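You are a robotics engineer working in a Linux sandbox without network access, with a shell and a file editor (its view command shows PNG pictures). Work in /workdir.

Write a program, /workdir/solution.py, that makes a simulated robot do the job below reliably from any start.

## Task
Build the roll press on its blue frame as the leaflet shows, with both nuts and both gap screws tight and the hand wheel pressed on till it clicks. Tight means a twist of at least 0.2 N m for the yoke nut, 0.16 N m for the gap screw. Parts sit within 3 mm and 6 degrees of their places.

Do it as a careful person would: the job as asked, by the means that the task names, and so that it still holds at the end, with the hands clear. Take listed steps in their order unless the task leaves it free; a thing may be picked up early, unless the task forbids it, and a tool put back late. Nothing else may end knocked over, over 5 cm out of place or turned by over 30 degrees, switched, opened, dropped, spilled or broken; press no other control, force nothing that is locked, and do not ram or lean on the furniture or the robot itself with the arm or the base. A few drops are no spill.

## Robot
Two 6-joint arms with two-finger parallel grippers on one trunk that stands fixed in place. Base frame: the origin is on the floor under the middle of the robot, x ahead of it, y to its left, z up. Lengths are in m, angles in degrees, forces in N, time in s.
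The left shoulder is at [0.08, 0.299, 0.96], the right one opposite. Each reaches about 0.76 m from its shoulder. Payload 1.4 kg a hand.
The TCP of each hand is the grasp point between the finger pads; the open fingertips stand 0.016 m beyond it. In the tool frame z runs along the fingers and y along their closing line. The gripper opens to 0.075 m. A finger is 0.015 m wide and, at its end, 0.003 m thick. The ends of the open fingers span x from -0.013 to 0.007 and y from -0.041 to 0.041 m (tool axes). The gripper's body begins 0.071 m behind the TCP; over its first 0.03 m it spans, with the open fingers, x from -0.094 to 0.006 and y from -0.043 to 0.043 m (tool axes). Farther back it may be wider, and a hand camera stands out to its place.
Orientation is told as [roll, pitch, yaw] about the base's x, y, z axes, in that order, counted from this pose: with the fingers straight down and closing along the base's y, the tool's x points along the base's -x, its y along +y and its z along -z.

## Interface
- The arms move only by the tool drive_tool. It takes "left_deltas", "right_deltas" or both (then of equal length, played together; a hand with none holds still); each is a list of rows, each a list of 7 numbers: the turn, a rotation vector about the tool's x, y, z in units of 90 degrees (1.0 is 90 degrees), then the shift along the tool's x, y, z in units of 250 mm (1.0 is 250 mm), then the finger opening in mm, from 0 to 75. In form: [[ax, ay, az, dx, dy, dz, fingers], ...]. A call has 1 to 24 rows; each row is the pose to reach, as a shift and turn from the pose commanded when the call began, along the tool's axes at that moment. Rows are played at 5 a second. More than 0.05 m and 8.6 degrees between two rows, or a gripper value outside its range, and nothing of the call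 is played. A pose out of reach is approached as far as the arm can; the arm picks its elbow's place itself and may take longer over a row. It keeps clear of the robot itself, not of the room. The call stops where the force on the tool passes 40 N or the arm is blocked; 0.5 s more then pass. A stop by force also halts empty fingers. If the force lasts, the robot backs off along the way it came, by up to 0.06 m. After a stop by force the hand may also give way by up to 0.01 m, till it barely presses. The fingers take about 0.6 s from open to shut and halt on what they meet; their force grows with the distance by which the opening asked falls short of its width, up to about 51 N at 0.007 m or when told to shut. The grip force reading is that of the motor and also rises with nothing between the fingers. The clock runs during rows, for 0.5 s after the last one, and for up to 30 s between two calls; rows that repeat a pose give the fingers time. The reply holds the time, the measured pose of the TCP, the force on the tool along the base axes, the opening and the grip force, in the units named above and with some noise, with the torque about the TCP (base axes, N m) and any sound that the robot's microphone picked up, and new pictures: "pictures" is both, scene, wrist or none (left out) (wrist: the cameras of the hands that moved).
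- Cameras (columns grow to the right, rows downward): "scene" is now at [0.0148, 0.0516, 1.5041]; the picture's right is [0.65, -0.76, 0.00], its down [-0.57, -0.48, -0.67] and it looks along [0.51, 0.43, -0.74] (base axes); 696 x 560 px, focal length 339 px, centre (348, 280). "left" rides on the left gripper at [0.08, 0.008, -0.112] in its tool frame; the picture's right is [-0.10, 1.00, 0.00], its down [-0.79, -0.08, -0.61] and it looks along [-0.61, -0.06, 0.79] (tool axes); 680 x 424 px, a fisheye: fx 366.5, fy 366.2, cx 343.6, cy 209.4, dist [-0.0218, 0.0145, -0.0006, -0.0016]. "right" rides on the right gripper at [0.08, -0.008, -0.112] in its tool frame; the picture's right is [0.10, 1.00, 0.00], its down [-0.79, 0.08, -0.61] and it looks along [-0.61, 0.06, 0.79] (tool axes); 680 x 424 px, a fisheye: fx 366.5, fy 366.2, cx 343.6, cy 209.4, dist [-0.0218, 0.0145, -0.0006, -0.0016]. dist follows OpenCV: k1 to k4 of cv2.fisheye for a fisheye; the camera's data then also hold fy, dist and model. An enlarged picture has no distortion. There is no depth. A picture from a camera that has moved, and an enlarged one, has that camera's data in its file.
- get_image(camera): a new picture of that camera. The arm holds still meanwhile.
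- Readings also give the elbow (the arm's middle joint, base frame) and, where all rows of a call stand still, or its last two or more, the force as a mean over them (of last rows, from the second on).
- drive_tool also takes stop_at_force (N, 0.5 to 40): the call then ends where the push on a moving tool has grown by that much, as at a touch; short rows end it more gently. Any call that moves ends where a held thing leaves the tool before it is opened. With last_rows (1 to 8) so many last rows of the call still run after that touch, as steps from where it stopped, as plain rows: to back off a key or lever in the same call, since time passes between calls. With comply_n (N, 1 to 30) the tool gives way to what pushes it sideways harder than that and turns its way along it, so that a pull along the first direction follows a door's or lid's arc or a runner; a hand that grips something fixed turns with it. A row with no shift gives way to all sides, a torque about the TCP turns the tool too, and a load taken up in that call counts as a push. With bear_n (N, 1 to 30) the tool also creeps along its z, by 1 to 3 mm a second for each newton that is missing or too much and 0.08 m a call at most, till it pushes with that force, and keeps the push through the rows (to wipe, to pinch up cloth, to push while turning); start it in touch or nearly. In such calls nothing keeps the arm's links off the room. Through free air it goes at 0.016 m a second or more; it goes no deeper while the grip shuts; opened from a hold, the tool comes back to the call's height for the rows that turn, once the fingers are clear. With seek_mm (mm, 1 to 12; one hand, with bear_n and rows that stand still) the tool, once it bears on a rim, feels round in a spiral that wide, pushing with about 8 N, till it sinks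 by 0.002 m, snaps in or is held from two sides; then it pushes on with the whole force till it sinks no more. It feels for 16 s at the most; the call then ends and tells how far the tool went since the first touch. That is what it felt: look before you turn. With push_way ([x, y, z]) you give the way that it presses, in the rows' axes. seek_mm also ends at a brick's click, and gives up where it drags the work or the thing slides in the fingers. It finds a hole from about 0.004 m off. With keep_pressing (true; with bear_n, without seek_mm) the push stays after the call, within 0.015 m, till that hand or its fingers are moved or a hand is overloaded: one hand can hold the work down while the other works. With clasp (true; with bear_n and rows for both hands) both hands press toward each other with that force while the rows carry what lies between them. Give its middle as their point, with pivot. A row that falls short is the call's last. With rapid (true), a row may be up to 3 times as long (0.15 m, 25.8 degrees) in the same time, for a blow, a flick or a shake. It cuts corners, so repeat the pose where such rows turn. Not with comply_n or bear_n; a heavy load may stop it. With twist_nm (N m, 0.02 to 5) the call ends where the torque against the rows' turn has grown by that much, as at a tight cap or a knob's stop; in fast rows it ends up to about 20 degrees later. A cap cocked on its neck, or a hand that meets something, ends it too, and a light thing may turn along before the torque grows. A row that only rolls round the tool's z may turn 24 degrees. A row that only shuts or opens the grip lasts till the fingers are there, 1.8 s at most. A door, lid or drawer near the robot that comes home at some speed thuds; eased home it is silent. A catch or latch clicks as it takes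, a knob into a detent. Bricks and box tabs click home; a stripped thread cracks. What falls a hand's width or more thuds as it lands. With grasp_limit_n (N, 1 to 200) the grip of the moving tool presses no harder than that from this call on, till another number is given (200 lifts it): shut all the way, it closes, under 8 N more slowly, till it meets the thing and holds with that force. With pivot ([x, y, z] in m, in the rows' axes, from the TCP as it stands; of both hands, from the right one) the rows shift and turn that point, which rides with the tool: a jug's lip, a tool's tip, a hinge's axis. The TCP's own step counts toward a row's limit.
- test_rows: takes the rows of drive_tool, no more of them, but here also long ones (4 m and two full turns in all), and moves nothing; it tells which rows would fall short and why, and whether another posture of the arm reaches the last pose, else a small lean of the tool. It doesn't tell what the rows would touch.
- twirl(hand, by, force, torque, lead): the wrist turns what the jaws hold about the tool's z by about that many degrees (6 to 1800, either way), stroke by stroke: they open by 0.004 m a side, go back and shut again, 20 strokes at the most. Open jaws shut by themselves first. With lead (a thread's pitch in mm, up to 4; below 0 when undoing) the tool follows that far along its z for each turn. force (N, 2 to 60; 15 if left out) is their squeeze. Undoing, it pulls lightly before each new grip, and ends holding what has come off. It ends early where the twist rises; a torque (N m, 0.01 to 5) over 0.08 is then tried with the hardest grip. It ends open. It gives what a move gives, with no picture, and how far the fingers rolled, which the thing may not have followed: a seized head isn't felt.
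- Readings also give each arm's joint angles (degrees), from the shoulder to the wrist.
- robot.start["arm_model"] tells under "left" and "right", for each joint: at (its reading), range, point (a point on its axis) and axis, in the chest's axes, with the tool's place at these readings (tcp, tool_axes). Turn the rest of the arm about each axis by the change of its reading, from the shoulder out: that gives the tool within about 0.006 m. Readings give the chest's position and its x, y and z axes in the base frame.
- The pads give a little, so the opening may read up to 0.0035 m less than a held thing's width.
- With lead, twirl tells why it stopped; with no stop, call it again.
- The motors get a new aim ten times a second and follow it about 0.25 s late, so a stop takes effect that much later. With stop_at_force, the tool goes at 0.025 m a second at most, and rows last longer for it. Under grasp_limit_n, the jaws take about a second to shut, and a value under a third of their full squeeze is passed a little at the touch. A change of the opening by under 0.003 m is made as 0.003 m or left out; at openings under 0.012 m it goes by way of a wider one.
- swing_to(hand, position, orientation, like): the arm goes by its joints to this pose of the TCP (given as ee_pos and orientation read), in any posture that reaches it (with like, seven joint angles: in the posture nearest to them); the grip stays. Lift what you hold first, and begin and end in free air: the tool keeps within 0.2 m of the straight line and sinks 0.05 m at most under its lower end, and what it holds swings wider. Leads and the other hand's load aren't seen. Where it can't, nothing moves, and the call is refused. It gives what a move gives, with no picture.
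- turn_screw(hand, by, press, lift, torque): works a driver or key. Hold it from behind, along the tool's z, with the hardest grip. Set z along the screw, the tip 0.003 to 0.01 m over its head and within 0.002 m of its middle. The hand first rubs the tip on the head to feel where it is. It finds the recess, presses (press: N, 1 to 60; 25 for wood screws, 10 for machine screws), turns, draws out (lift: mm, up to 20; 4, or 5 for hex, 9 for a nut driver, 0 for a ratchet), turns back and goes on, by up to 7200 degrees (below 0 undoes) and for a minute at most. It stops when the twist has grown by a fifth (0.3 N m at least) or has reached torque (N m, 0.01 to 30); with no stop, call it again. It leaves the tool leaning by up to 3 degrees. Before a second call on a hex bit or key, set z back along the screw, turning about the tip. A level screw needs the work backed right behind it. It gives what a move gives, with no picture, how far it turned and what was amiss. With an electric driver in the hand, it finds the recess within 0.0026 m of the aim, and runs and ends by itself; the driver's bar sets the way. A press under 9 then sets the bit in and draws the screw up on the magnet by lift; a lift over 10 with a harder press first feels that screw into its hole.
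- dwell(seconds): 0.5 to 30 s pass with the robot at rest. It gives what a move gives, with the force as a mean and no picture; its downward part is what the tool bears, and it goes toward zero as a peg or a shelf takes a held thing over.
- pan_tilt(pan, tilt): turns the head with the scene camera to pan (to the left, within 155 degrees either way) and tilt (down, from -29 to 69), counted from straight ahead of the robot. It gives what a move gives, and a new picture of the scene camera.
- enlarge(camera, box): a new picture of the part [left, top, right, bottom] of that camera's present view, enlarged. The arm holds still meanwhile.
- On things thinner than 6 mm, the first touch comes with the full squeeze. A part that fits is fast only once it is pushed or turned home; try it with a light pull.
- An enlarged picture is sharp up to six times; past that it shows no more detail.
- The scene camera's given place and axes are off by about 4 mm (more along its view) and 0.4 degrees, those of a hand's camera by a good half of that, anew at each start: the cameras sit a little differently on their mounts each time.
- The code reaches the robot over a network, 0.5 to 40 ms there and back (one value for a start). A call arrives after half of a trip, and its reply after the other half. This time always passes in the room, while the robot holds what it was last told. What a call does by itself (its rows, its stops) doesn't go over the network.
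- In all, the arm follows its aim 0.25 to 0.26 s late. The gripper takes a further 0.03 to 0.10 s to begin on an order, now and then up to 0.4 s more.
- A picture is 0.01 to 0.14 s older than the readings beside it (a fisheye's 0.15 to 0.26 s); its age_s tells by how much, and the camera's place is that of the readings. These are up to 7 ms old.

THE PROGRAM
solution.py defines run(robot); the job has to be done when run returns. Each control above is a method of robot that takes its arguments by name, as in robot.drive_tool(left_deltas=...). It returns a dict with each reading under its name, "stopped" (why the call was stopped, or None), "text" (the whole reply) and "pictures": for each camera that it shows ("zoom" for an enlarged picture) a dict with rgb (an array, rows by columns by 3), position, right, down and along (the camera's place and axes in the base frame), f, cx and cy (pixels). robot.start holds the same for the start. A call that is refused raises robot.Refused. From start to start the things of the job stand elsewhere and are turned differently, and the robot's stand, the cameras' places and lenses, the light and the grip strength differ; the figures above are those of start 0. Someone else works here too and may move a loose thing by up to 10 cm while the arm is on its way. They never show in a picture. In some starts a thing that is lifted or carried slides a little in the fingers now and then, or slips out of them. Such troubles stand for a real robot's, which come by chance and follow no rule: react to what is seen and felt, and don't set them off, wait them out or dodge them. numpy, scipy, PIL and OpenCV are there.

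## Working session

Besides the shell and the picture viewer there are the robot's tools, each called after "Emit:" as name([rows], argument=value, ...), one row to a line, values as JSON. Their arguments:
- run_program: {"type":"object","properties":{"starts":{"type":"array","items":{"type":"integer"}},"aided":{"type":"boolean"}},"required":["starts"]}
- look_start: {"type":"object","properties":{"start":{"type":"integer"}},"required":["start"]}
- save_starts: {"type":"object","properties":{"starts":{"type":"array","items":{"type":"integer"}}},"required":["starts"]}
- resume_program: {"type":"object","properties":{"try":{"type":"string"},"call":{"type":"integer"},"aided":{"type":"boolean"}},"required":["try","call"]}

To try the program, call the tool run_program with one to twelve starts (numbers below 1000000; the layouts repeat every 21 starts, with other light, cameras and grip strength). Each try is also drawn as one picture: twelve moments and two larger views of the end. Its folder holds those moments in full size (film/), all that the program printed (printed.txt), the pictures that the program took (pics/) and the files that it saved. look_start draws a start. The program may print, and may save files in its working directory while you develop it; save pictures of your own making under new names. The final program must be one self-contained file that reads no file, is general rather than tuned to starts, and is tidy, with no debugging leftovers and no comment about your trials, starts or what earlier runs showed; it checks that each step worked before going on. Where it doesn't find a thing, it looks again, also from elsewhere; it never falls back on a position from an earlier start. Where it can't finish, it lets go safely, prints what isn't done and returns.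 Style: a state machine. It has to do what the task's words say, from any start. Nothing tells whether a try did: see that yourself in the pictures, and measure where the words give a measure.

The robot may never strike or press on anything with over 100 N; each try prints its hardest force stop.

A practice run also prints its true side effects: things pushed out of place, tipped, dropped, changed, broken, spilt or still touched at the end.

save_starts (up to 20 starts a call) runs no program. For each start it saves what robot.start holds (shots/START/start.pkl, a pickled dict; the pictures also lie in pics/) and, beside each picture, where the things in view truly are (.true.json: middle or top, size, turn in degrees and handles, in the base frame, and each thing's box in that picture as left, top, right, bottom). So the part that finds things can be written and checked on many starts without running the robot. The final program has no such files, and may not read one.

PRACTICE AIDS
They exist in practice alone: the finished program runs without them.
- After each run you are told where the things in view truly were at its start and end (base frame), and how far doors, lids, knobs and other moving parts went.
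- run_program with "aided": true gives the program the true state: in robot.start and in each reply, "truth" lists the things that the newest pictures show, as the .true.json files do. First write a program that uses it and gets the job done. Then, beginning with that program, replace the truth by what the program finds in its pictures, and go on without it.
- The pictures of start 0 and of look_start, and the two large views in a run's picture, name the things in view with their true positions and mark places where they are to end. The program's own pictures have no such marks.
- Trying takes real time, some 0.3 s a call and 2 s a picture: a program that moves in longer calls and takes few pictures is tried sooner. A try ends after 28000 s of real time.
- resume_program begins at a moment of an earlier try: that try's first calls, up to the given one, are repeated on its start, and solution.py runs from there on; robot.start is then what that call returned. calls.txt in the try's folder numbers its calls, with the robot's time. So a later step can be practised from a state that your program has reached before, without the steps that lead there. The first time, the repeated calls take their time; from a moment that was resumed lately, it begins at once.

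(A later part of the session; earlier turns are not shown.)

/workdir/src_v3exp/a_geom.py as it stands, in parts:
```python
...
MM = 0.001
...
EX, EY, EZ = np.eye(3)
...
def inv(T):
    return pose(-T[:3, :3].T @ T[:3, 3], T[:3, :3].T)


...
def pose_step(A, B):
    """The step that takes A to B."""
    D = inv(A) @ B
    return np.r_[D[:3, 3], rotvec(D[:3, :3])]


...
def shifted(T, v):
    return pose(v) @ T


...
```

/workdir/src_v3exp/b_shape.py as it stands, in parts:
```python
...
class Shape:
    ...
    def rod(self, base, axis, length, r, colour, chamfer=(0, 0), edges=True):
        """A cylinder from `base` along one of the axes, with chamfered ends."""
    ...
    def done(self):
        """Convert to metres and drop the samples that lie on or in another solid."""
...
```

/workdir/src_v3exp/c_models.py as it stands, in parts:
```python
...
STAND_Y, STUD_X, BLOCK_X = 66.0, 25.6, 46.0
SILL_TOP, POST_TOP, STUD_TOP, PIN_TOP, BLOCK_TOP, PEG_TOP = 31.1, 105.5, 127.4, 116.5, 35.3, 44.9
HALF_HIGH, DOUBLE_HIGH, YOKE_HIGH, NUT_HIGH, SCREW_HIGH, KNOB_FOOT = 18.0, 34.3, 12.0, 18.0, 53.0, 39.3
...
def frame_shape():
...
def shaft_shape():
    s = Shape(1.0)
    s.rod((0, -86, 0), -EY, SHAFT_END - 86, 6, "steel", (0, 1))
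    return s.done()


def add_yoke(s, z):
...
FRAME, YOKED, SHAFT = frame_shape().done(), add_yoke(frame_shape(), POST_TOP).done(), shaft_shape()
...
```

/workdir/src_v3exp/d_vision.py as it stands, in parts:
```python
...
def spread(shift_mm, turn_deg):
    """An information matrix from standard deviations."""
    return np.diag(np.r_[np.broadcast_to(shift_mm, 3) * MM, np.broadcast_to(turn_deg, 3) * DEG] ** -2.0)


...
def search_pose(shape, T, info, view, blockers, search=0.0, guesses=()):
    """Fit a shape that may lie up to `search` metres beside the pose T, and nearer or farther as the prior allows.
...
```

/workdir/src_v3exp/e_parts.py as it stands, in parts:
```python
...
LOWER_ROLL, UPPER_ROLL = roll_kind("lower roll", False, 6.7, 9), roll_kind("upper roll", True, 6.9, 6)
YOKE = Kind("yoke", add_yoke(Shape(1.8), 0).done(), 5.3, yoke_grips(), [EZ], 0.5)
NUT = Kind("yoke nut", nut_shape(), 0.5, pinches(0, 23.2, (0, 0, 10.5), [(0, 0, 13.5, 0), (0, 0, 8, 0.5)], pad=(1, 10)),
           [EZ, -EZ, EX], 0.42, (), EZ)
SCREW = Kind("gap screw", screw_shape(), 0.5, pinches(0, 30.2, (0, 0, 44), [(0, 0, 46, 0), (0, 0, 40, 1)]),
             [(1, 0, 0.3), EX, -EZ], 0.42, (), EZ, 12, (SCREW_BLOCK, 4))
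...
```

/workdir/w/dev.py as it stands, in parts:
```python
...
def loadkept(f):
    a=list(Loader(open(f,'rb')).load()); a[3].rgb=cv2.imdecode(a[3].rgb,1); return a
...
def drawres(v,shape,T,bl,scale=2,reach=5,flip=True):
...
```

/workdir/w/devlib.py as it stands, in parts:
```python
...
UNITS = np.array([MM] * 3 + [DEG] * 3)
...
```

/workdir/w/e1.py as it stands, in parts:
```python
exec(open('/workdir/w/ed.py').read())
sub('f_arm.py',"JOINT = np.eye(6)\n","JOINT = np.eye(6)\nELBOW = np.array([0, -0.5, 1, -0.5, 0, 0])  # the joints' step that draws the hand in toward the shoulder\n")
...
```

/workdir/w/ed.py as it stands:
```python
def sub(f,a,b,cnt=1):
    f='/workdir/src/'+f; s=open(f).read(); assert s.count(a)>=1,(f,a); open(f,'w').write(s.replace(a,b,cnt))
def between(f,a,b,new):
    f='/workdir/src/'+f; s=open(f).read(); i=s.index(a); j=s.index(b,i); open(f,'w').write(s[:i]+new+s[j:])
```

View /workdir/w/m1.png

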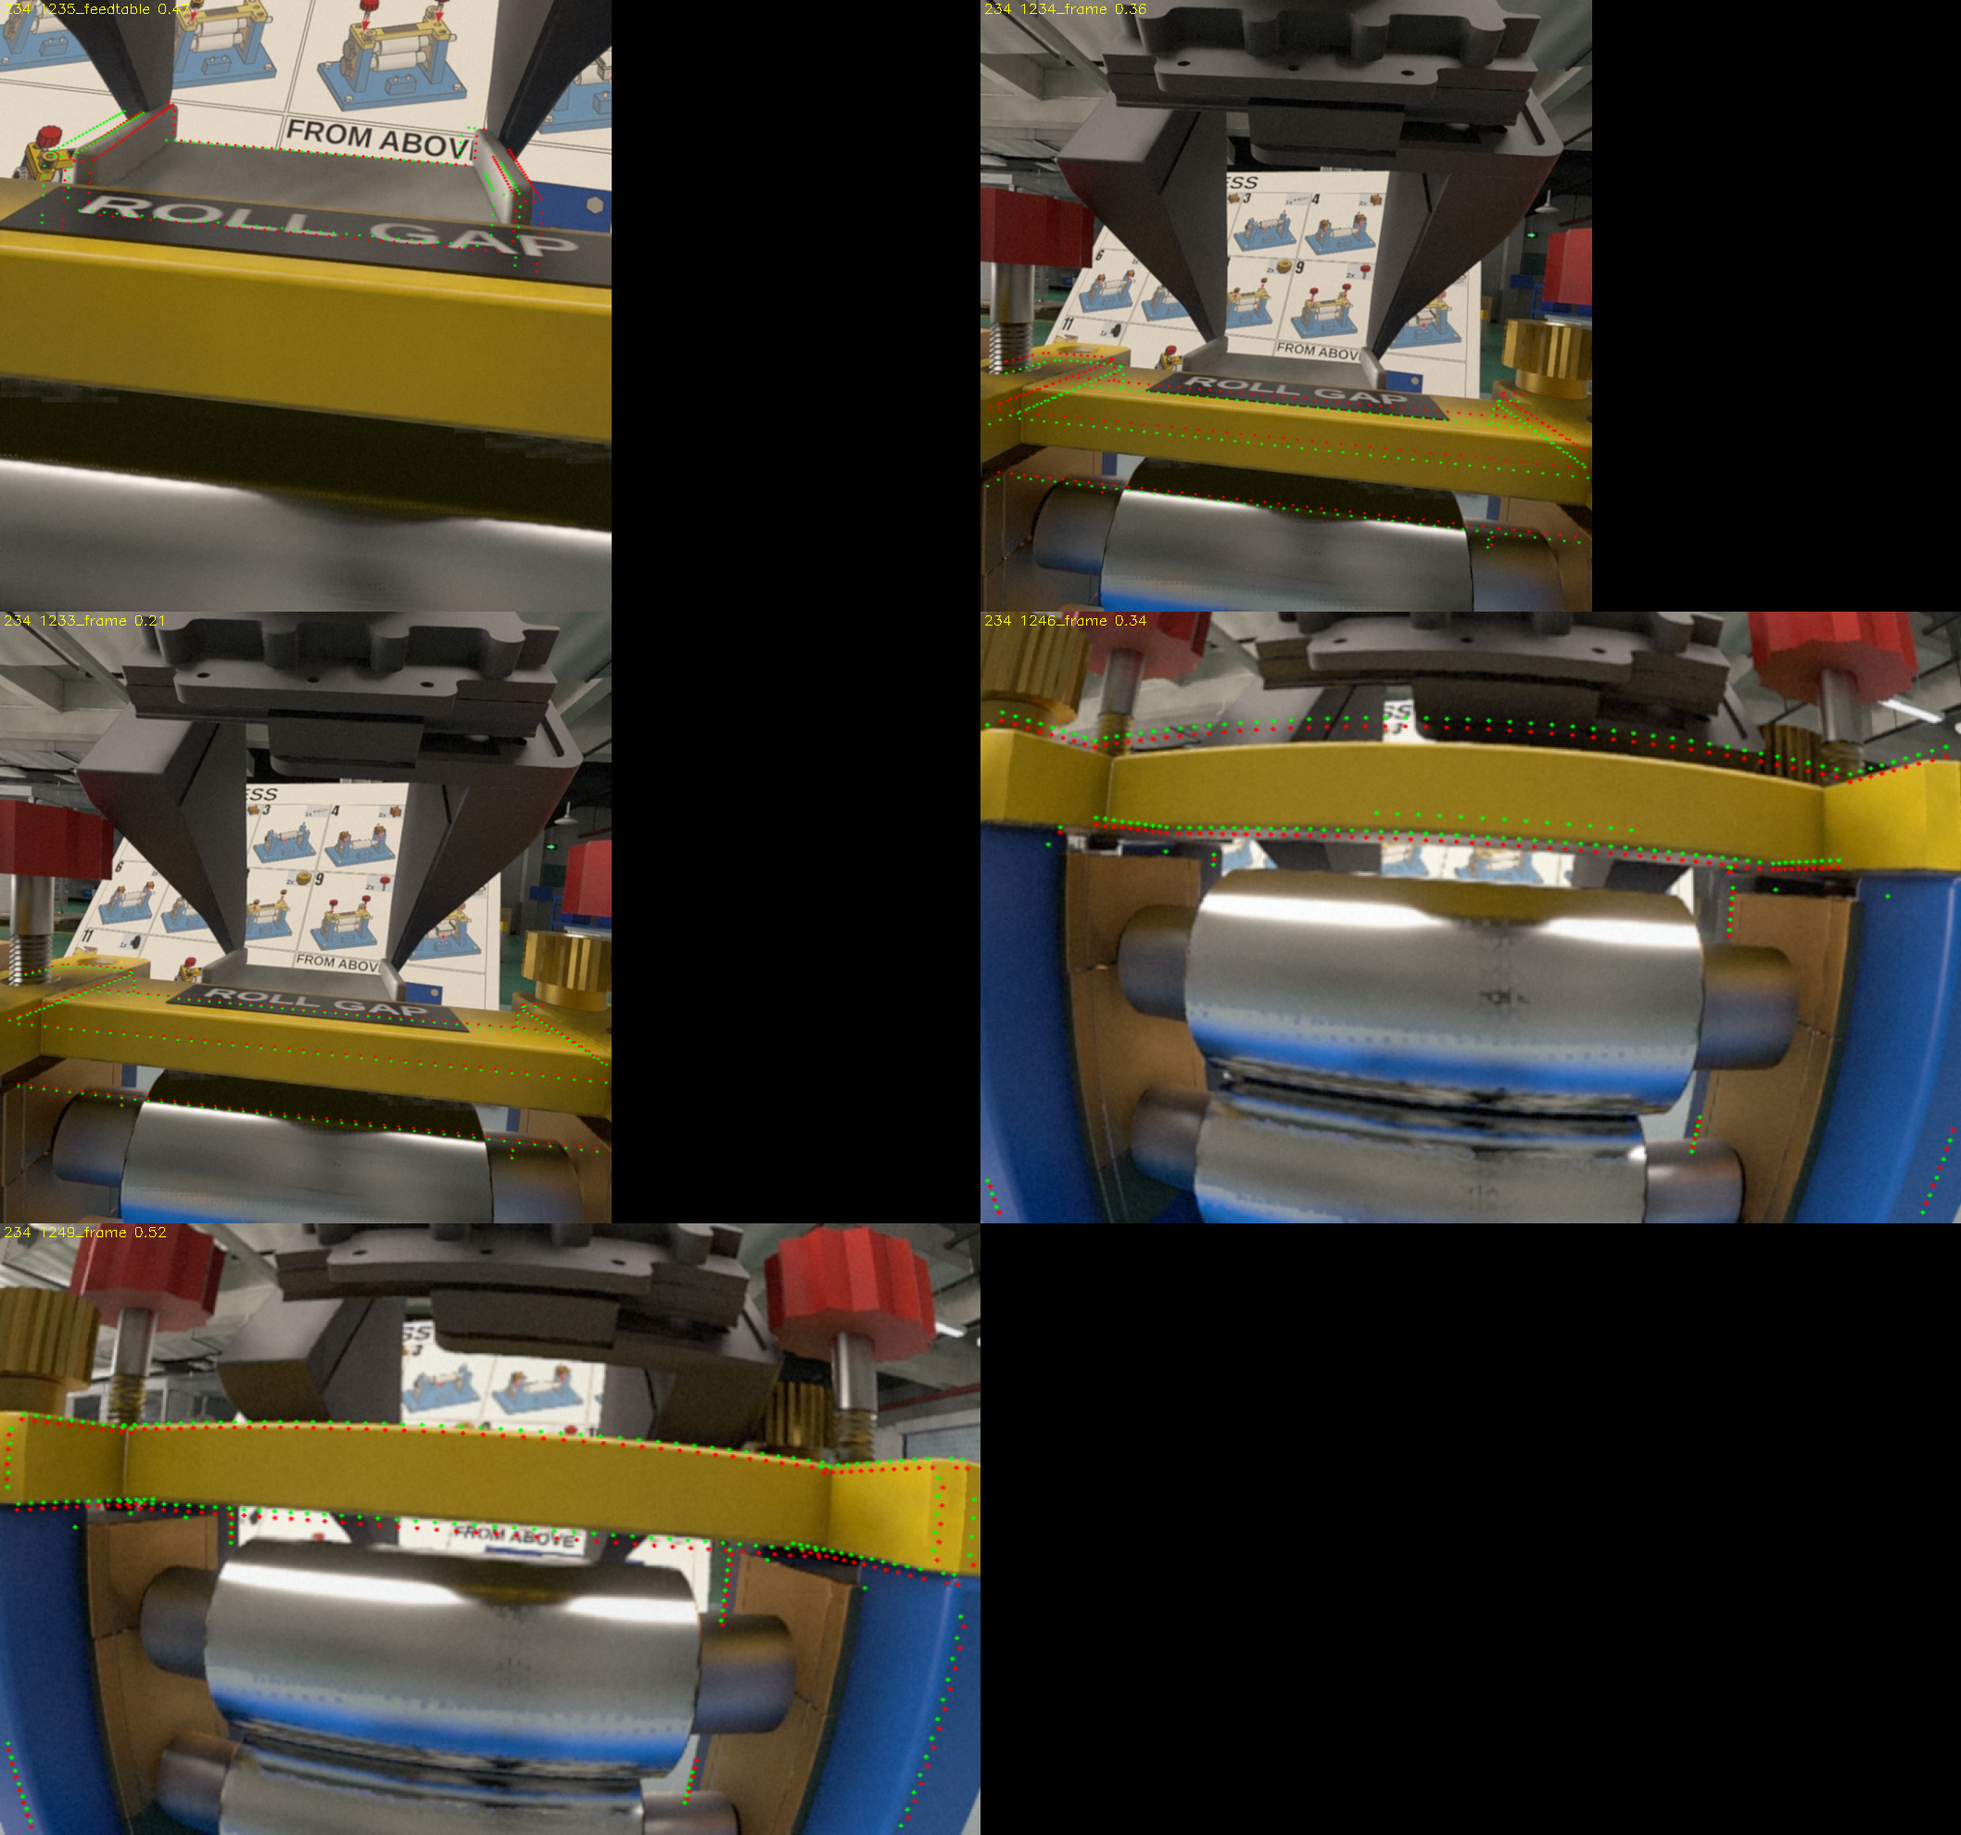

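```bash
cd /workdir; cat src/d_vision.py | sed -n 60,256p; grep -n "YOKED" src/*.py; grep -n "def add_yoke" -A16 src/c_models.py; grep -n "def roll_shape" -A22 src/c_models.py
```

```text
def ramp(x, low, high):
    return np.clip((x - low) / (high - low), 0, 1)


def likeness(rgb, colour):
    """How much each pixel looks like the named material, from 0 to 1."""
    r, g, b = np.moveaxis(rgb, -1, 0)
    total = r + g + b + 20
    if colour == "blue":
        return ramp((b - 0.65 * r - 0.35 * g) / total, 0.09, 0.17)
    if colour == "bronze":
        return ramp((r - b) / total, 0.09, 0.17) * ramp(g / (r + 5), 0.33, 0.43)
    if colour == "yellow":
        return ramp((g - b) / total, 0.13, 0.23) * ramp((r - g) / total, -0.04, 0.0)
    if colour == "red":
        return ramp((r - 1.7 * g) / total, 0.03, 0.13) * ramp((g - b) / total, 0.14, 0.09)
    if colour == "green":
        return ramp((g - 0.75 * r - 0.25 * b) / total, 0.05, 0.1) * ramp((g - b) / total, -0.01, 0.02)
    grey = ramp((np.maximum(np.maximum(r, g), b) - np.minimum(np.minimum(r, g), b)) / total, 0.16, 0.1)
    if colour == "grey":
        return grey
    if colour == "white":
        return grey * ramp(total, 200, 300)
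    if colour == "black":
        return grey * ramp(total, 300, 200)
    return np.ones_like(total)


MODEL_ERROR = 0.15 * MM  # how far the shapes may be from the real things


class Fit:
    """A fitted pose with its information matrix and the share of the outline that the pictures confirm."""

    def __init__(self, T, info, share=0.0, merit=0.0, count=0):
        self.T, self.info, self.share, self.merit, self.count = T, info, share, merit, count


def seen_edges(shape, T, view, blockers):
    """The shape's outline in a picture: points, pixels, outward normals, colours, contour flags."""
    eye = view.T[:3, 3]
    P, along, side, colour, contour, index = shape.outline(apply(inv(T), eye))
    world = apply(T, P)
    uv = view.project(world)
    tangent = view.project(apply(T, P + 1e-4 * along)) - uv
    across = view.project(apply(T, P + 1e-4 * side)) - uv
    keep = view.inside(uv, 4) & (np.linalg.norm(tangent, axis=1) > 0.25 * np.linalg.norm(across, axis=1))
    for other, place, grow in blockers:
        if keep.any():
            back = inv(place)
            keep[keep] = ~other.hides(apply(back, eye), apply(back, world[keep]), grow)
    normal = unit(tangent[:, ::-1] * [1, -1])
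    normal *= np.sign((normal * across).sum(1))[:, None]
    return P[keep], uv[keep], normal[keep], colour[keep], contour[keep], index[keep]


def edge_strength(view, uv, normal, colour, contour, reach):
    """The strength of a fitting edge at steps along each normal, and those steps in pixels."""
    pitch = max(0.5, reach / 12)
    steps = np.arange(-np.ceil(reach / pitch) - 4, np.ceil(reach / pitch) + 5) * pitch
    lanes = np.array([-1.5, 0, 1.5])[:, None, None] * max(1, pitch) * (normal[:, ::-1] * [1, -1])[:, None, None, :]
    where = uv[:, None, None, :] + lanes + steps[:, None] * normal[:, None, None, :]
    profile = sample(view.smooth(0.7 if pitch < 1 else 1.5), where).mean(1)
    change = profile[:, 2:] - profile[:, :-2]
    grey = change.mean(-1, keepdims=True)
    level = profile[:, 1:-1].mean(-1) + 40
    strength = np.sqrt(3 * grey[..., 0] ** 2 + 4 * ((change - grey) ** 2).sum(-1)) / level / min(2 * pitch, 2.0)
    for c in np.unique(colour):
        rows = colour == c
        like = likeness(profile[rows], COLOURS[c])
        strength[rows, 3:-3] *= 0.1 + 0.9 * cv2.blur(like, (3, 1))[:, :-8]
    return strength[:, 3:-3], steps[4:-4]


def nearest_edges(view, uv, normal, colour, contour, reach):
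    """For each point the offset of the likeliest edge along its normal, and a weight for it."""
    strength, steps = edge_strength(view, uv, normal, colour, contour, reach)
    mid = strength[:, 1:-1]
    peak = (mid >= strength[:, :-2]) & (mid > strength[:, 2:])
    merit = np.sqrt(mid) * peak * np.exp(-0.5 * (steps[1:-1] / (0.6 * reach)) ** 2)
    k = merit.argmax(1)
    rows = np.arange(len(k))
    a, b, c = (strength[rows, k + i] for i in range(3))
    offset = steps[k + 1] + (steps[1] - steps[0]) * np.clip(0.5 * (a - c) / np.minimum(a - 2 * b + c, -1e-9), -0.5, 0.5)
    weight = ramp(b, 0.03, 0.16) * peak[rows, k] * np.where(contour, 1.0, 0.25)
    return offset, weight


def pixel_slopes(view, T, P, normal):
    """How the points move along their normals with a step of the pose."""
    uv = view.project(apply(T, P))
    J = np.stack([((view.project(apply(T, P + 1e-5 * e)) - uv) * normal).sum(1) * 1e5 for e in np.eye(3)], 1)
    return np.hstack([J, np.cross(P, J)])


def spread(shift_mm, turn_deg):
    """An information matrix from standard deviations."""
    return np.diag(np.r_[np.broadcast_to(shift_mm, 3) * MM, np.broadcast_to(turn_deg, 3) * DEG] ** -2.0)


def fit_pose(shape, T0, info0, views, blockers=(), reach=8.0, start=None):
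    """Lay the shape's outline on the edges in the views, with the prior pose T0; reach is in pixels."""
    T = T0 if start is None else start
    reaches = [r for r in (32, 20, 13, 8, 5) if r < 0.8 * reach]
    for r in [reach] + reaches + [3.0, 2.5]:
        found = []
        for view in views:
            P, uv, normal, colour, contour, _ = seen_edges(shape, T, view, blockers)
            if len(P):
                offset, weight = nearest_edges(view, uv, normal, colour, contour, r)
                rough = np.hypot(1, MODEL_ERROR * view.f[0] / np.linalg.norm(apply(T, P) - view.T[:3, 3], axis=1))
                found.append((pixel_slopes(view, T, P, normal), offset, weight, contour, rough))
        if not found:
            return Fit(T0, info0)
        J, offset, weight, contour, rough = (np.concatenate(x) for x in zip(*found))
        scale = np.maximum(0.6 * rough, r / 5)
        prior = pose_step(T0, T)
        d = np.zeros(6)
        for k in (2.5, 1.8, 1.3, 1.0, 1.0):
            w = weight / (1 + ((offset - J @ d) / (k * scale)) ** 2) ** 2 / (3 * scale) ** 2
            info = info0 + J.T @ (J * w[:, None])
            d = np.linalg.solve(info, J.T @ (w * offset) - info0 @ prior)
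        T = step_pose(T, d)
    agree = np.minimum(weight * np.where(contour, 1, 4) * 1.5, 1) / (1 + ((offset - J @ d) / rough) ** 4)
    share = agree[contour].sum() / (contour.sum() + 5)
    return Fit(T, info, share, agree.sum() / (len(agree) + 10), int(agree[contour].sum()))


def coarse_maps(view, pitch):
    """The picture shrunk by `pitch`: its colours, and the direction and strength of its edges."""
    if ("coarse", pitch) not in view.cache:
        small = cv2.resize(view.smooth(0.7), None, fx=1 / pitch, fy=1 / pitch, interpolation=cv2.INTER_AREA)
        level = cv2.blur(small.mean(-1), (3, 3))[..., None] + 40
        gx, gy = (cv2.Sobel(small, cv2.CV_32F, i, 1 - i) / level for i in (1, 0))
        doubled = cv2.GaussianBlur(np.dstack([(gx * gx - gy * gy).sum(-1), 2 * (gx * gy).sum(-1)]), (0, 0), 0.7)
        doubled /= np.linalg.norm(doubled, axis=-1, keepdims=True) + 0.15
        colours = np.dstack([likeness(small, colour) for colour in COLOURS])
        view.cache["coarse", pitch] = colours, doubled
    return view.cache["coarse", pitch]


def best_slide(view, things, blockers, reach, pitch, points=90):
    """The shift of the picture, in pixels, that lays the outlines of (shape, pose) best on its edges."""
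    found = [seen_edges(shape, T, view, blockers) for shape, T in things]
    uv, normal, colour, contour = (np.concatenate([f[i] for f in found]) for i in (1, 2, 3, 4))
    if contour.sum() < 12:
        return np.zeros(2), 0.0
    pick = np.flatnonzero(contour)
    pick = pick[np.linspace(0, len(pick) - 1, min(points, len(pick))).astype(int)]
    pitch = max(1.0, round(2 * pitch) / 2)
    uv, normal, colour = (uv[pick] + 0.5) / pitch - 0.5, normal[pick], colour[pick, None]
    colours, doubled = coarse_maps(view, pitch)
    steps = np.arange(-int(reach / pitch), int(reach / pitch) + 1)
    grid = np.stack(np.meshgrid(steps, steps), -1).reshape(-1, 2)

    def cells(offset):
        at = np.rint(uv + offset * normal).astype(int)[:, None] + grid
        return np.clip(at[..., 1], 0, len(colours) - 1), np.clip(at[..., 0], 0, colours.shape[1] - 1)

    wanted = np.c_[normal[:, 0] ** 2 - normal[:, 1] ** 2, 2 * normal[:, 0] * normal[:, 1]]
    edge = np.maximum((doubled[cells(0)] * wanted[:, None]).sum(-1), 0)
    inner, outer = (colours[cells(offset) + (colour,)] for offset in (-1.5, 2))
    merit = ((0.25 + 0.75 * inner) * edge * 0.7 + 0.3 * inner * (1 - outer)).mean(0)
    merit *= 1 - 0.05 * (grid ** 2).sum(1) / max(1, steps[-1] ** 2)
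    return grid[merit.argmax()] * pitch, float(merit.max())


def slid(view, T, point, shift):
    """The pose T swung about the camera so that the point appears shifted by so many pixels."""
    at = np.clip(view.project(point), 0, view.extent)
    return turned(T, view.T[:3, 3], np.cross(view.rays(at), view.rays(at + shift)))


def search_pose(shape, T, info, view, blockers, search=0.0, guesses=()):
    """Fit a shape that may lie up to `search` metres beside the pose T, and nearer or farther as the prior allows.
    The guesses are steps from the best fit to poses that look much like it."""
    def worth(fit):
        step = pose_step(T, fit.T)
        return fit.merit - 0.004 * step @ info @ step

    centre = apply(T, np.vstack([shape.middle, seen_edges(shape, T, view, blockers)[0]]).mean(0))
    ray = centre - view.T[:3, 3]
    scale = view.f[0] / norm(ray)
    fits = [fit_pose(shape, T, info, [view], blockers, 2 * MM * scale)]
    if search > 0:
        along = T[:3, :3].T @ unit(ray)
        step = 1.2 * MM * norm(ray) / shape.size
        count = int(np.clip(2.5 * np.sqrt(along @ np.linalg.inv(info)[:3, :3] @ along) / step, 0, 2) + 0.5)
        pitch = max(search / 16, 0.5 * MM) * scale
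        for depth in np.arange(-count, count + 1) * step:
            start = shifted(T, depth * unit(ray))
            start = slid(view, start, centre, best_slide(view, [(shape, start)], blockers, search * scale, pitch)[0])
            fits.append(fit_pose(shape, T, info, [view], blockers, max(3 * pitch, 0.05 * shape.size * scale), start))
    fit = max(fits, key=worth)
    fit = max([fit] + [fit_pose(shape, T, info, [view], blockers, 2 * MM * scale, fit.T @ guess) for guess in guesses], key=worth)
    replay(shape, T, info, view, blockers, search, fit)  # DEV
    return fit
src/c_models.py:127:FRAME, YOKED, SHAFT = frame_shape().done(), add_yoke(frame_shape(), POST_TOP).done(), shaft_shape()
src/j_job.py:326:            fit = arm.locate(view, YOKED if yoked else FRAME, np.eye(4), np.zeros((6, 6)), others, reach, least)
79:def add_yoke(s, z):
80-    x, c = 35.9, 3.1
81-    for a, b in mirrored(54, 78):
82-        outline = [(-x, a + c), (c - x, a), (x - c, a), (x, a + c), (x, b - c), (x - c, b), (c - x, b), (-x, b - c)]
83-        s.prism(outline, z, z + YOKE_HIGH, "yellow", 0.8)
84-    s.box((-12.2, 12.2), (-54, 54), (z, z + YOKE_HIGH), "yellow", 0.8)
85-    return s
86-
87-
88-def nut_shape():
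89-    s = Shape(0.8)
90-    s.rod((0, 0, 0), EZ, 6, 7.6, "bronze", (0.4, 0))
91-    s.rod((0, 0, 6), EZ, NUT_HIGH - 6, 11.6, "bronze")
92-    s.ring(np.array([0, 0, NUT_HIGH]), EZ, 4.5, (0, 1), (-1, 0), "bronze", owner=FREE)
93-    return s.done()
94-
95-
57:def roll_shape(long_end):
58-    s = Shape(1.6)
59-    s.rod((0, -35.4, 0), EY, 70.8, 16.4, "steel", (0.7, 0.7))
60-    for i in (-1, 1):
61-        s.rod((0, i * 35.4, 0), i * EY, 17.6, 9, "steel")
62-        s.ring(np.array([0, i * 35.5, 0]), i * EY, 9.1, (0, 1), (1, 0), "steel", owner=FREE)
63-        s.rod((0, i * 53, 0), i * EY, 28, 6.8, "steel")
64-    s.rod((0, 81, 0), EY, 9, 14.2, "black")
65-    tooth = np.array([(13.5, -1.4), (16, -1.4), (18.1, -0.35), (18.1, 0.35), (16, 1.4), (13.5, 1.4)])
66-    for a in np.arange(TEETH) * 2 * np.pi / TEETH:
67-        s.prism(tooth @ rot(a * EZ)[:2, :2], 81, 90, "black", axes=(0, 2, 1))
68-    if long_end:
69-        s.rod((0, -81, 0), -EY, SHAFT_END - 81, 6, "steel", (0, 1))
70-    return s.done()
71-
72-
73-def shaft_shape():
74-    s = Shape(1.0)
75-    s.rod((0, -86, 0), -EY, SHAFT_END - 86, 6, "steel", (0, 1))
76-    return s.done()
77-
78-
79-def add_yoke(s, z):
```

```bash
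cd /workdir; cat src/b_shape.py; sed -n 1,50p src/c_models.py; grep -n "def nut_shape" -A40 src/c_models.py | head -60
```

```text
# ---------------------------------------------------------------- shapes

COLOURS = ["blue", "bronze", "yellow", "red", "white", "black", "green", "steel"]
FREE = -1  # owner of an edge that is kept although it lies on a solid: the rim of a hole


class Shape:
    """A union of convex solids, given in mm, with sample points on their edges."""

    def __init__(self, spacing):
        self.spacing = spacing
        self.solids = []
        self.rows = []
        self.corners = []
        self.wires = []

    def _count(self, length):
        return max(1, int(length / self.spacing + 0.513))

    def _sample(self, P, T, n1, n2, radius, colour, tube=0, owner=None):
        """Edge points between two faces, or (tube) points on the axis of a cylinder, for one of its sides."""
        n = len(P)
        full = [np.broadcast_to(np.asarray(a, float), (n, 3)) for a in (P, T, n1, n2)]
        tail = [radius, COLOURS.index(colour), tube, len(self.solids) if owner is None else owner]
        self.rows.append(np.hstack(full + [np.broadcast_to(tail, (n, 4))]))

    def edge(self, a, b, n1, n2, radius, colour, owner=None):
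        a, b = np.asarray(a, float), np.asarray(b, float)
        length = norm(b - a)
        along = (b - a) / length
        trim = min(0.2 * length, 0.5 + radius)
        n = self._count(length)
        s = trim + (length - 2 * trim) * (np.arange(n) + 0.5) / n
        inward = radius * (n1 + n2) / (1 + n1 @ n2)
        self._sample(a + s[:, None] * along - inward, along, n1, n2, radius, colour, 0, owner)

    def hull(self, low, high, colour, radius=0.0, edges=True):
        """The convex solid between two polygons whose corners correspond."""
        low, high = np.asarray(low, float), np.asarray(high, float)
        middle = (low.mean(0) + high.mean(0)) / 2
        n = len(low)

        def face(a, b, c):
            normal = unit(np.cross(b - a, c - a))
            return normal if normal @ (a - middle) > 0 else -normal

        caps = [face(*low[:3]), face(*high[:3])]
        sides = [face(low[i], low[(i + 1) % n], high[i]) for i in range(n)]
        for i in range(n if edges else 0):
            j = (i + 1) % n
            self.edge(low[i], low[j], caps[0], sides[i], radius, colour)
            self.edge(high[i], high[j], caps[1], sides[i], radius, colour)
            self.edge(low[i], high[i], sides[i - 1], sides[i], radius, colour)
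        normals = np.array(caps + sides)
        corners = np.vstack([low, high])
        self.solids.append((normals, (corners @ normals.T).max(0)))
        self.corners.append(corners)
        self.wires += [*zip(low, high), *zip(corners, np.vstack([np.roll(low, 1, 0), np.roll(high, 1, 0)]))]

    def prism(self, outline, z0, z1, colour, radius=0.0, edges=True, axes=(0, 1, 2)):
        ends = []
        for z in (z0, z1):
            P = np.zeros((len(outline), 3))
            P[:, list(axes)] = np.c_[outline, np.full(len(outline), z)]
            ends.append(P)
        self.hull(*ends, colour, radius, edges)

    def box(self, x, y, z, colour, radius=0.0, edges=True):
        outline = [(x[0], y[0]), (x[1], y[0]), (x[1], y[1]), (x[0], y[1])]
        self.prism(outline, min(z), max(z), colour, radius, edges)

    def ring(self, centre, axis, r, cap, side, colour, arc=(0, 360), owner=None):
        """A circular edge between faces whose normals are given as (outward, axial)."""
        axis = np.asarray(axis, float)
        u = np.roll(np.abs(axis), 1)
        v = np.cross(np.abs(axis), u)
        n = max(6, self._count(1.3 * r * (arc[1] - arc[0]) * DEG))
        a = (arc[0] + (arc[1] - arc[0]) * (np.arange(n) + 0.5) / n)[:, None] * DEG
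        out = np.cos(a) * u + np.sin(a) * v
        normals = [unit(k[0] * out + k[1] * axis) for k in (cap, side)]
        self._sample(centre + r * out, np.cross(axis, out), *normals, 0.0, colour, 0, owner)

    def rod(self, base, axis, length, r, colour, chamfer=(0, 0), edges=True):
        """A cylinder from `base` along one of the axes, with chamfered ends."""
        base, axis = np.asarray(base, float), np.asarray(axis, float)
        if edges:
            for at, c, sign in ((0, chamfer[0], -1), (length, chamfer[1], 1)):
                self.ring(base + at * axis, axis, r - c, (0, sign), (1, sign * (c > 0)), colour)
                if c > 0:
                    self.ring(base + (at - sign * c) * axis, axis, r, (1, sign), (1, 0), colour)
            n = self._count(length)
            s = chamfer[0] + (length - sum(chamfer)) * (np.arange(n) + 0.5) / n
            for side in (-1, 1):
                self._sample(base + s[:, None] * axis, axis, axis, axis, r, colour, side)
        u = np.roll(np.abs(axis), 1)
        a = np.arange(12)[:, None] * 30 * DEG
        rim = (r - 0.3 * max(chamfer)) * (np.cos(a) * u + np.sin(a) * np.cross(axis, u))
        self.hull(base + rim, base + length * axis + rim, colour, edges=False)

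    def star(self, base, axis, length, r, notch, lobes, colour):
        """A disc with a zigzag rim."""
        base, axis = np.asarray(base, float), np.asarray(axis, float)
        u = np.roll(np.abs(axis), 1)
        k = np.arange(2 * lobes)[:, None]
        rim = (r - notch * (k % 2)) * (np.cos(k * np.pi / lobes) * u + np.sin(k * np.pi / lobes) * np.cross(axis, u))
        sides = unit(np.cross(np.roll(rim, -1, 0) - rim, axis))
        for i, (a, b) in enumerate(zip(base + rim, base + np.roll(rim, -1, 0))):
            self.edge(a, b, -axis, sides[i], 0, colour, FREE)
            self.edge(a + length * axis, b + length * axis, axis, sides[i], 0, colour, FREE)
            if i % 2 == 0:
                self.edge(a, a + length * axis, sides[i - 1], sides[i], 0, colour, FREE)
        core = rim[::2] * (1 - 0.8 * notch / r)
        self.hull(base + core, base + length * axis + core, colour, edges=False)

    def done(self):
        """Convert to metres and drop the samples that lie on or in another solid."""
        self.normals = np.vstack([n for n, _ in self.solids])
        self.offsets = np.concatenate([d for _, d in self.solids]) * MM
        self.first = np.cumsum([0] + [len(d) for _, d in self.solids[:-1]])
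        self.corners = [c * MM for c in self.corners]
        self.cloud = np.vstack(self.corners)
        self.skin = np.vstack([np.linspace(a, b, 2 + int(norm(b - a) / 4)) for a, b in self.wires]) * MM
        self.low, self.high = self.cloud.min(0), self.cloud.max(0)
        self.middle = (self.low + self.high) / 2
        self.size = np.linalg.norm(self.cloud - self.middle, axis=1).max()
        rows = np.vstack(self.rows) if self.rows else np.zeros((0, 16))
        rows[:, :3] *= MM
        rows[:, 12] *= MM
        depth = self.depths(rows[:, :3] + rows[:, 12:13] * unit(rows[:, 6:9] + rows[:, 9:12]) * (rows[:, 14:15] == 0))
        own = rows[:, 15].astype(int)[:, None] == np.arange(len(self.solids))
        rows = rows[(np.where(own, 1, depth).min(1) > 0.11 * MM) | (rows[:, 14] != 0) | (rows[:, 15] == FREE)]
        self.P, self.T, self.n1, self.n2 = (rows[:, i:i + 3] for i in (0, 3, 6, 9))
        self.radius, self.colour, self.tube = rows[:, 12], rows[:, 13].astype(int), rows[:, 14]
        return self

    def depths(self, P):
        """For each point and solid: about how far outside the point lies (below 0: inside)."""
        if len(P) == 0:
            return np.zeros((0, len(self.solids)))
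        return np.maximum.reduceat(P @ self.normals.T - self.offsets, self.first, axis=1)

    def distance(self, P, cap):
        """About how far the nearest of the points lies outside, up to `cap`."""
        near = ((P > self.low - cap) & (P < self.high + cap)).all(1)
        return self.depths(P[near]).min(initial=cap)

    def crossings(self, eye, P, grow):
        """Where the rays from `eye` (0) through the points (1) enter each solid; inf if they miss."""
        slope = (P - eye) @ self.normals.T
        room = self.offsets + grow - self.normals @ eye
        t = room / np.where(np.abs(slope) < 1e-12, 1e-12, slope)
        enter = np.maximum.reduceat(np.where(slope < 0, t, 0), self.first, axis=1)
        leave = np.minimum.reduceat(np.where(slope < 0, np.inf, t), self.first, axis=1)
        return np.where(enter < leave, enter, np.inf)

    def hides(self, eye, P, grow):
        return self.crossings(eye, P, grow).min(1) < 1

    def outline(self, eye):
        """The edge points seen from `eye`: place, tangent, outward normal, colour, and whether on a contour."""
        view = unit(eye - self.P)
        f1, f2 = (self.n1 * view).sum(1), (self.n2 * view).sum(1)
        tube = self.tube != 0
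        contour = tube | ((f1 > 0) != (f2 > 0))
        crease = ~tube & (f1 > 0.12) & (f2 > 0.12)
        side = unit(np.cross(self.T, view))
        sign = np.where(tube, self.tube, np.sign((side * (self.n1 + self.n2)).sum(1)))
        side *= sign[:, None]
        toward = eye - self.P
        toward -= self.T * (toward * self.T).sum(1)[:, None]
        lean = np.clip(self.radius / np.maximum(np.linalg.norm(toward, axis=1), 1e-6), 0, 1)[:, None]
        out = np.where(contour[:, None], side * np.sqrt(1 - lean ** 2) + unit(toward) * lean, unit(self.n1 + self.n2))
        P = self.P + self.radius[:, None] * out
        index = np.flatnonzero(contour | crease)
        probe = P[index] + 0.45 * MM * out[index] + 0.3 * MM * view[index]
        probe += (0.45 * self.radius[index] * ~tube[index])[:, None] * out[index]
        index = index[~self.hides(eye, probe, -0.1 * MM)]
        return P[index], self.T[index], side[index], self.colour[index], contour[index], index


def gap(shape, T, solids, cap=6 * MM):
    """The least distance between a shape and the solids, given as (shape, pose), up to `cap`."""
    least = cap
    for other, place in solids:
        D = inv(place) @ T
        if norm(apply(D, shape.middle) - other.middle) < shape.size + other.size + cap:
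            least = min(least, other.distance(apply(D, shape.skin), cap), shape.distance(apply(inv(D), other.cloud), cap))
    return least


def lowest(shape, T):
    """The height of a shape's lowest point, for one pose or for many."""
    return (T[..., 2, :3] @ shape.cloud.T).min(-1) + T[..., 2, 3]
# ---------------------------------------------------------------- the press and its parts
# Frame axes: x from its front to its back, y toward the gears, z up from the bench. Sizes in mm.

STAND_Y, STUD_X, BLOCK_X = 66.0, 25.6, 46.0
SILL_TOP, POST_TOP, STUD_TOP, PIN_TOP, BLOCK_TOP, PEG_TOP = 31.1, 105.5, 127.4, 116.5, 35.3, 44.9
HALF_HIGH, DOUBLE_HIGH, YOKE_HIGH, NUT_HIGH, SCREW_HIGH, KNOB_FOOT = 18.0, 34.3, 12.0, 18.0, 53.0, 39.3
SHAFT_END, HUB_SEAT, HUB_END, TEETH = 102.0, 81.5, 32.8, 17


def mirrored(a, b):
    return [(a, b), (-b, -a)]


def polygon(n, r, centre=(0, 0)):
    a = np.arange(n) * 2 * np.pi / n
    return np.c_[np.cos(a), np.sin(a)] * r + centre


def frame_shape():
    s = Shape(2.5)
    s.box((-69.2, 69.2), (-104.7, 104.7), (0, 12.9), "blue", 1.9)
    for y in mirrored(57, 75):
        s.box((-36, 36), y, (12.9, SILL_TOP), "blue", 1.8)
        for x in mirrored(15.3, 36):
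            s.box(x, y, (SILL_TOP, POST_TOP), "blue", 2.6)
    for x in mirrored(35.8, 56.2):
        s.box(x, (-22, 22), (12.9, BLOCK_TOP), "blue", 2.9)
    for i in (-1, 1):
        for j in (-1, 1):
            top, r, chamfer = (PIN_TOP, 3.85, 1.6) if i == j else (STUD_TOP, 3.78, 1.05)
            s.rod((i * STUD_X, j * STAND_Y, POST_TOP), EZ, top - POST_TOP, r, "steel", (0, chamfer))
            s.rod((i * BLOCK_X, j * 11, BLOCK_TOP), EZ, PEG_TOP - BLOCK_TOP, 2.9, "steel", (0, 0.6))
            s.prism(polygon(6, 7, (i * 58, j * 93)), 12.9, 18.8, "steel")
    return s


def bearing_shape(high, groove_down):
    s = Shape(1.2)
    a, w, g = 14.95, 12.5, 7.4
    s.box((-g, g), (-w, w), (g * groove_down, high - g), "bronze", edges=False)
    for x in mirrored(g, a):
        s.box(x, (-w, w), (0, high), "bronze", edges=False)
    for z, up, grooved, arc in ((high, 1, True, (100, 260)), (0, -1, groove_down, (-80, 80))):
        for i in (-1, 1):
            s.edge((i * a, -9, z), (i * a, 9, z), up * EZ, i * EX, 0.2, "bronze", FREE)
            for x in mirrored(8, 14.5) if grooved else [(-14.5, 14.5)]:
                s.edge((x[0], i * w, z), (x[1], i * w, z), up * EZ, i * EY, 0.6, "bronze", FREE)
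            if grooved:
                s.edge((i * g, -12, z), (i * g, 12, z), up * EZ, -i * EX, 0, "bronze", FREE)
                s.ring(np.array([0, i * w, z]), EY, g + 0.2, (0, i), (-1, 0), "bronze", arc, FREE)
88:def nut_shape():
89-    s = Shape(0.8)
90-    s.rod((0, 0, 0), EZ, 6, 7.6, "bronze", (0.4, 0))
91-    s.rod((0, 0, 6), EZ, NUT_HIGH - 6, 11.6, "bronze")
92-    s.ring(np.array([0, 0, NUT_HIGH]), EZ, 4.5, (0, 1), (-1, 0), "bronze", owner=FREE)
93-    return s.done()
94-
95-
96-def screw_shape():
97-    s = Shape(1.2)
98-    s.rod((0, 0, 0), EZ, KNOB_FOOT, 3.9, "steel", (0.8, 0))
99-    s.star((0, 0, KNOB_FOOT), EZ, SCREW_HIGH - KNOB_FOOT, 15.6, 1.65, 12, "red")
100-    return s.done()
101-
102-
103-def table_shape():
104-    s = Shape(1.5)
105-    s.box((-10, 10), (-20, 20), (0, 27.8), "white", 0.1)
106-    s.box((-20.9, 20.9), (-27, 27), (27.8, 30.8), "white", 0.2)
107-    for y in mirrored(24, 27):
108-        s.box((-20.9, 20.9), y, (30.8, 36.8), "white", 0.2)
109-    return s.done()
110-
111-
112-def wheel_shape():
113-    s = Shape(1.5)
114-    s.star((0, 0, 0), EY, 14, 31.2, 3, 14, "black")
115-    s.rod((0, 14, 0), EY, HUB_END - 14, 12, "black")
116-    s.rod((0, 0, 0), -EY, 1.6, 10, "steel")
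117-    return s.done()
118-
119-
120-def block_shape(*boxes):
121-    s = Shape(3.0)
122-    for box in boxes:
123-        s.box(*box, "green", edges=False)
124-    return s.done()
125-
126-
127-FRAME, YOKED, SHAFT = frame_shape().done(), add_yoke(frame_shape(), POST_TOP).done(), shaft_shape()
128-# The green stands, about the spot on the bench under the part that they hold.
```

```bash
cd /workdir; python3 - <<'EOF'
exec(open('/workdir/w/ed.py').read())
sub('c_models.py','''def nut_shape():''','''def press_shape():
    """The press as it stands when the feed tables go on, with those outlines that are sure."""
    s, top = add_yoke(frame_shape(), POST_TOP), POST_TOP + YOKE_HIGH
    for z in (SILL_TOP + HALF_HIGH, SILL_TOP + HALF_HIGH + DOUBLE_HIGH):
        s.rod((0, -35.4, z), EY, 70.8, 16.4, "steel", (0.7, 0.7))
        for i in (-1, 1):
            s.rod((0, i * 35.4, z), i * EY, 17.6, 9, "steel")
    for i in (-1, 1):
        s.rod((-i * STUD_X, i * STAND_Y, top), EZ, 6, 7.6, "bronze")
        s.rod((-i * STUD_X, i * STAND_Y, top + 6), EZ, NUT_HIGH - 6, 11.6, "bronze")
        s.rod((0, i * STAND_Y, top), EZ, 25, 3.9, "steel")
        s.rod((0, i * STAND_Y, top + 22), EZ, 16, 16, "red", edges=False)
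    return s.done()


def nut_shape():''')
sub('c_models.py',"FRAME, YOKED, SHAFT = frame_shape().done(), add_yoke(frame_shape(), POST_TOP).done(), shaft_shape()","FRAME, YOKED, PRESS = frame_shape().done(), add_yoke(frame_shape(), POST_TOP).done(), press_shape()")
EOF
grep -n "SHAFT\b" src/*.py; cat > w/t91.py <<'EOF'
exec(open('/workdir/w/dev.py').read())
def others(bl): return [b for b in bl if b[0] not in [k.shape for k in (LOWER_ROLL,UPPER_ROLL,NUT,SCREW,YOKE)]]
def best(shape,T,info,v,bl):
    fs=[search_pose(shape,shifted(T,d*MM*EX),info,v,bl,10*MM) for d in (-5,0,5)]
    return max(fs,key=lambda f:f.merit)
if __name__=='__main__' and len(sys.argv)>1:
  ims=[]
  for a in sys.argv[1:]:
    run,ns=a.split(':')
    for n in ns.split(','):
        f=glob.glob(f'/workdir/runs/{run}/k{int(n):04d}_frame.pkl')[0]
        shape,T,info,v,bl,search,fit=loadkept(f)
        loose=np.linalg.inv(np.linalg.inv(info)+np.linalg.inv(spread(3,0.1)))
        b=best(PRESS,T,loose,v,others(bl)); s=search_pose(PRESS,T,loose,v,others(bl),7*MM)
        print(n,'old',round(fit.share,2),(pose_step(T,fit.T)/UNITS).round(1),'best',round(b.share,2),b.count,(pose_step(T,b.T)/UNITS).round(1),'std',round(s.share,2),(pose_step(b.T,s.T)/UNITS).round(1)[:3])
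        im=drawres(v,PRESS,b.T,others(bl),scale=1.4); ims.append(cv2.resize(im,None,fx=600/im.shape[0],fy=600/im.shape[0],interpolation=cv2.INTER_AREA))
  w=max(i.shape[1] for i in ims); ims=[cv2.copyMakeBorder(i,0,0,0,w-i.shape[1],0) for i in ims]; ims+=[ims[0]*0]*(len(ims)%2)
  cv2.imwrite('/workdir/w/m1.png',np.vstack([np.hstack(ims[i:i+2]) for i in range(0,len(ims),2)]))
EOF
```

```text
src/g_find.py:150:    if seen_edges(SHAFT, T, view, blockers)[4].sum() < 0.4 * seen_edges(SHAFT, T, view, [])[4].sum() + 5:
src/g_find.py:152:    return fit_pose(SHAFT, T, spread(1, 0.3), [view], blockers, 2 * MM * scale_at(view, T[:3, 3])).share
```

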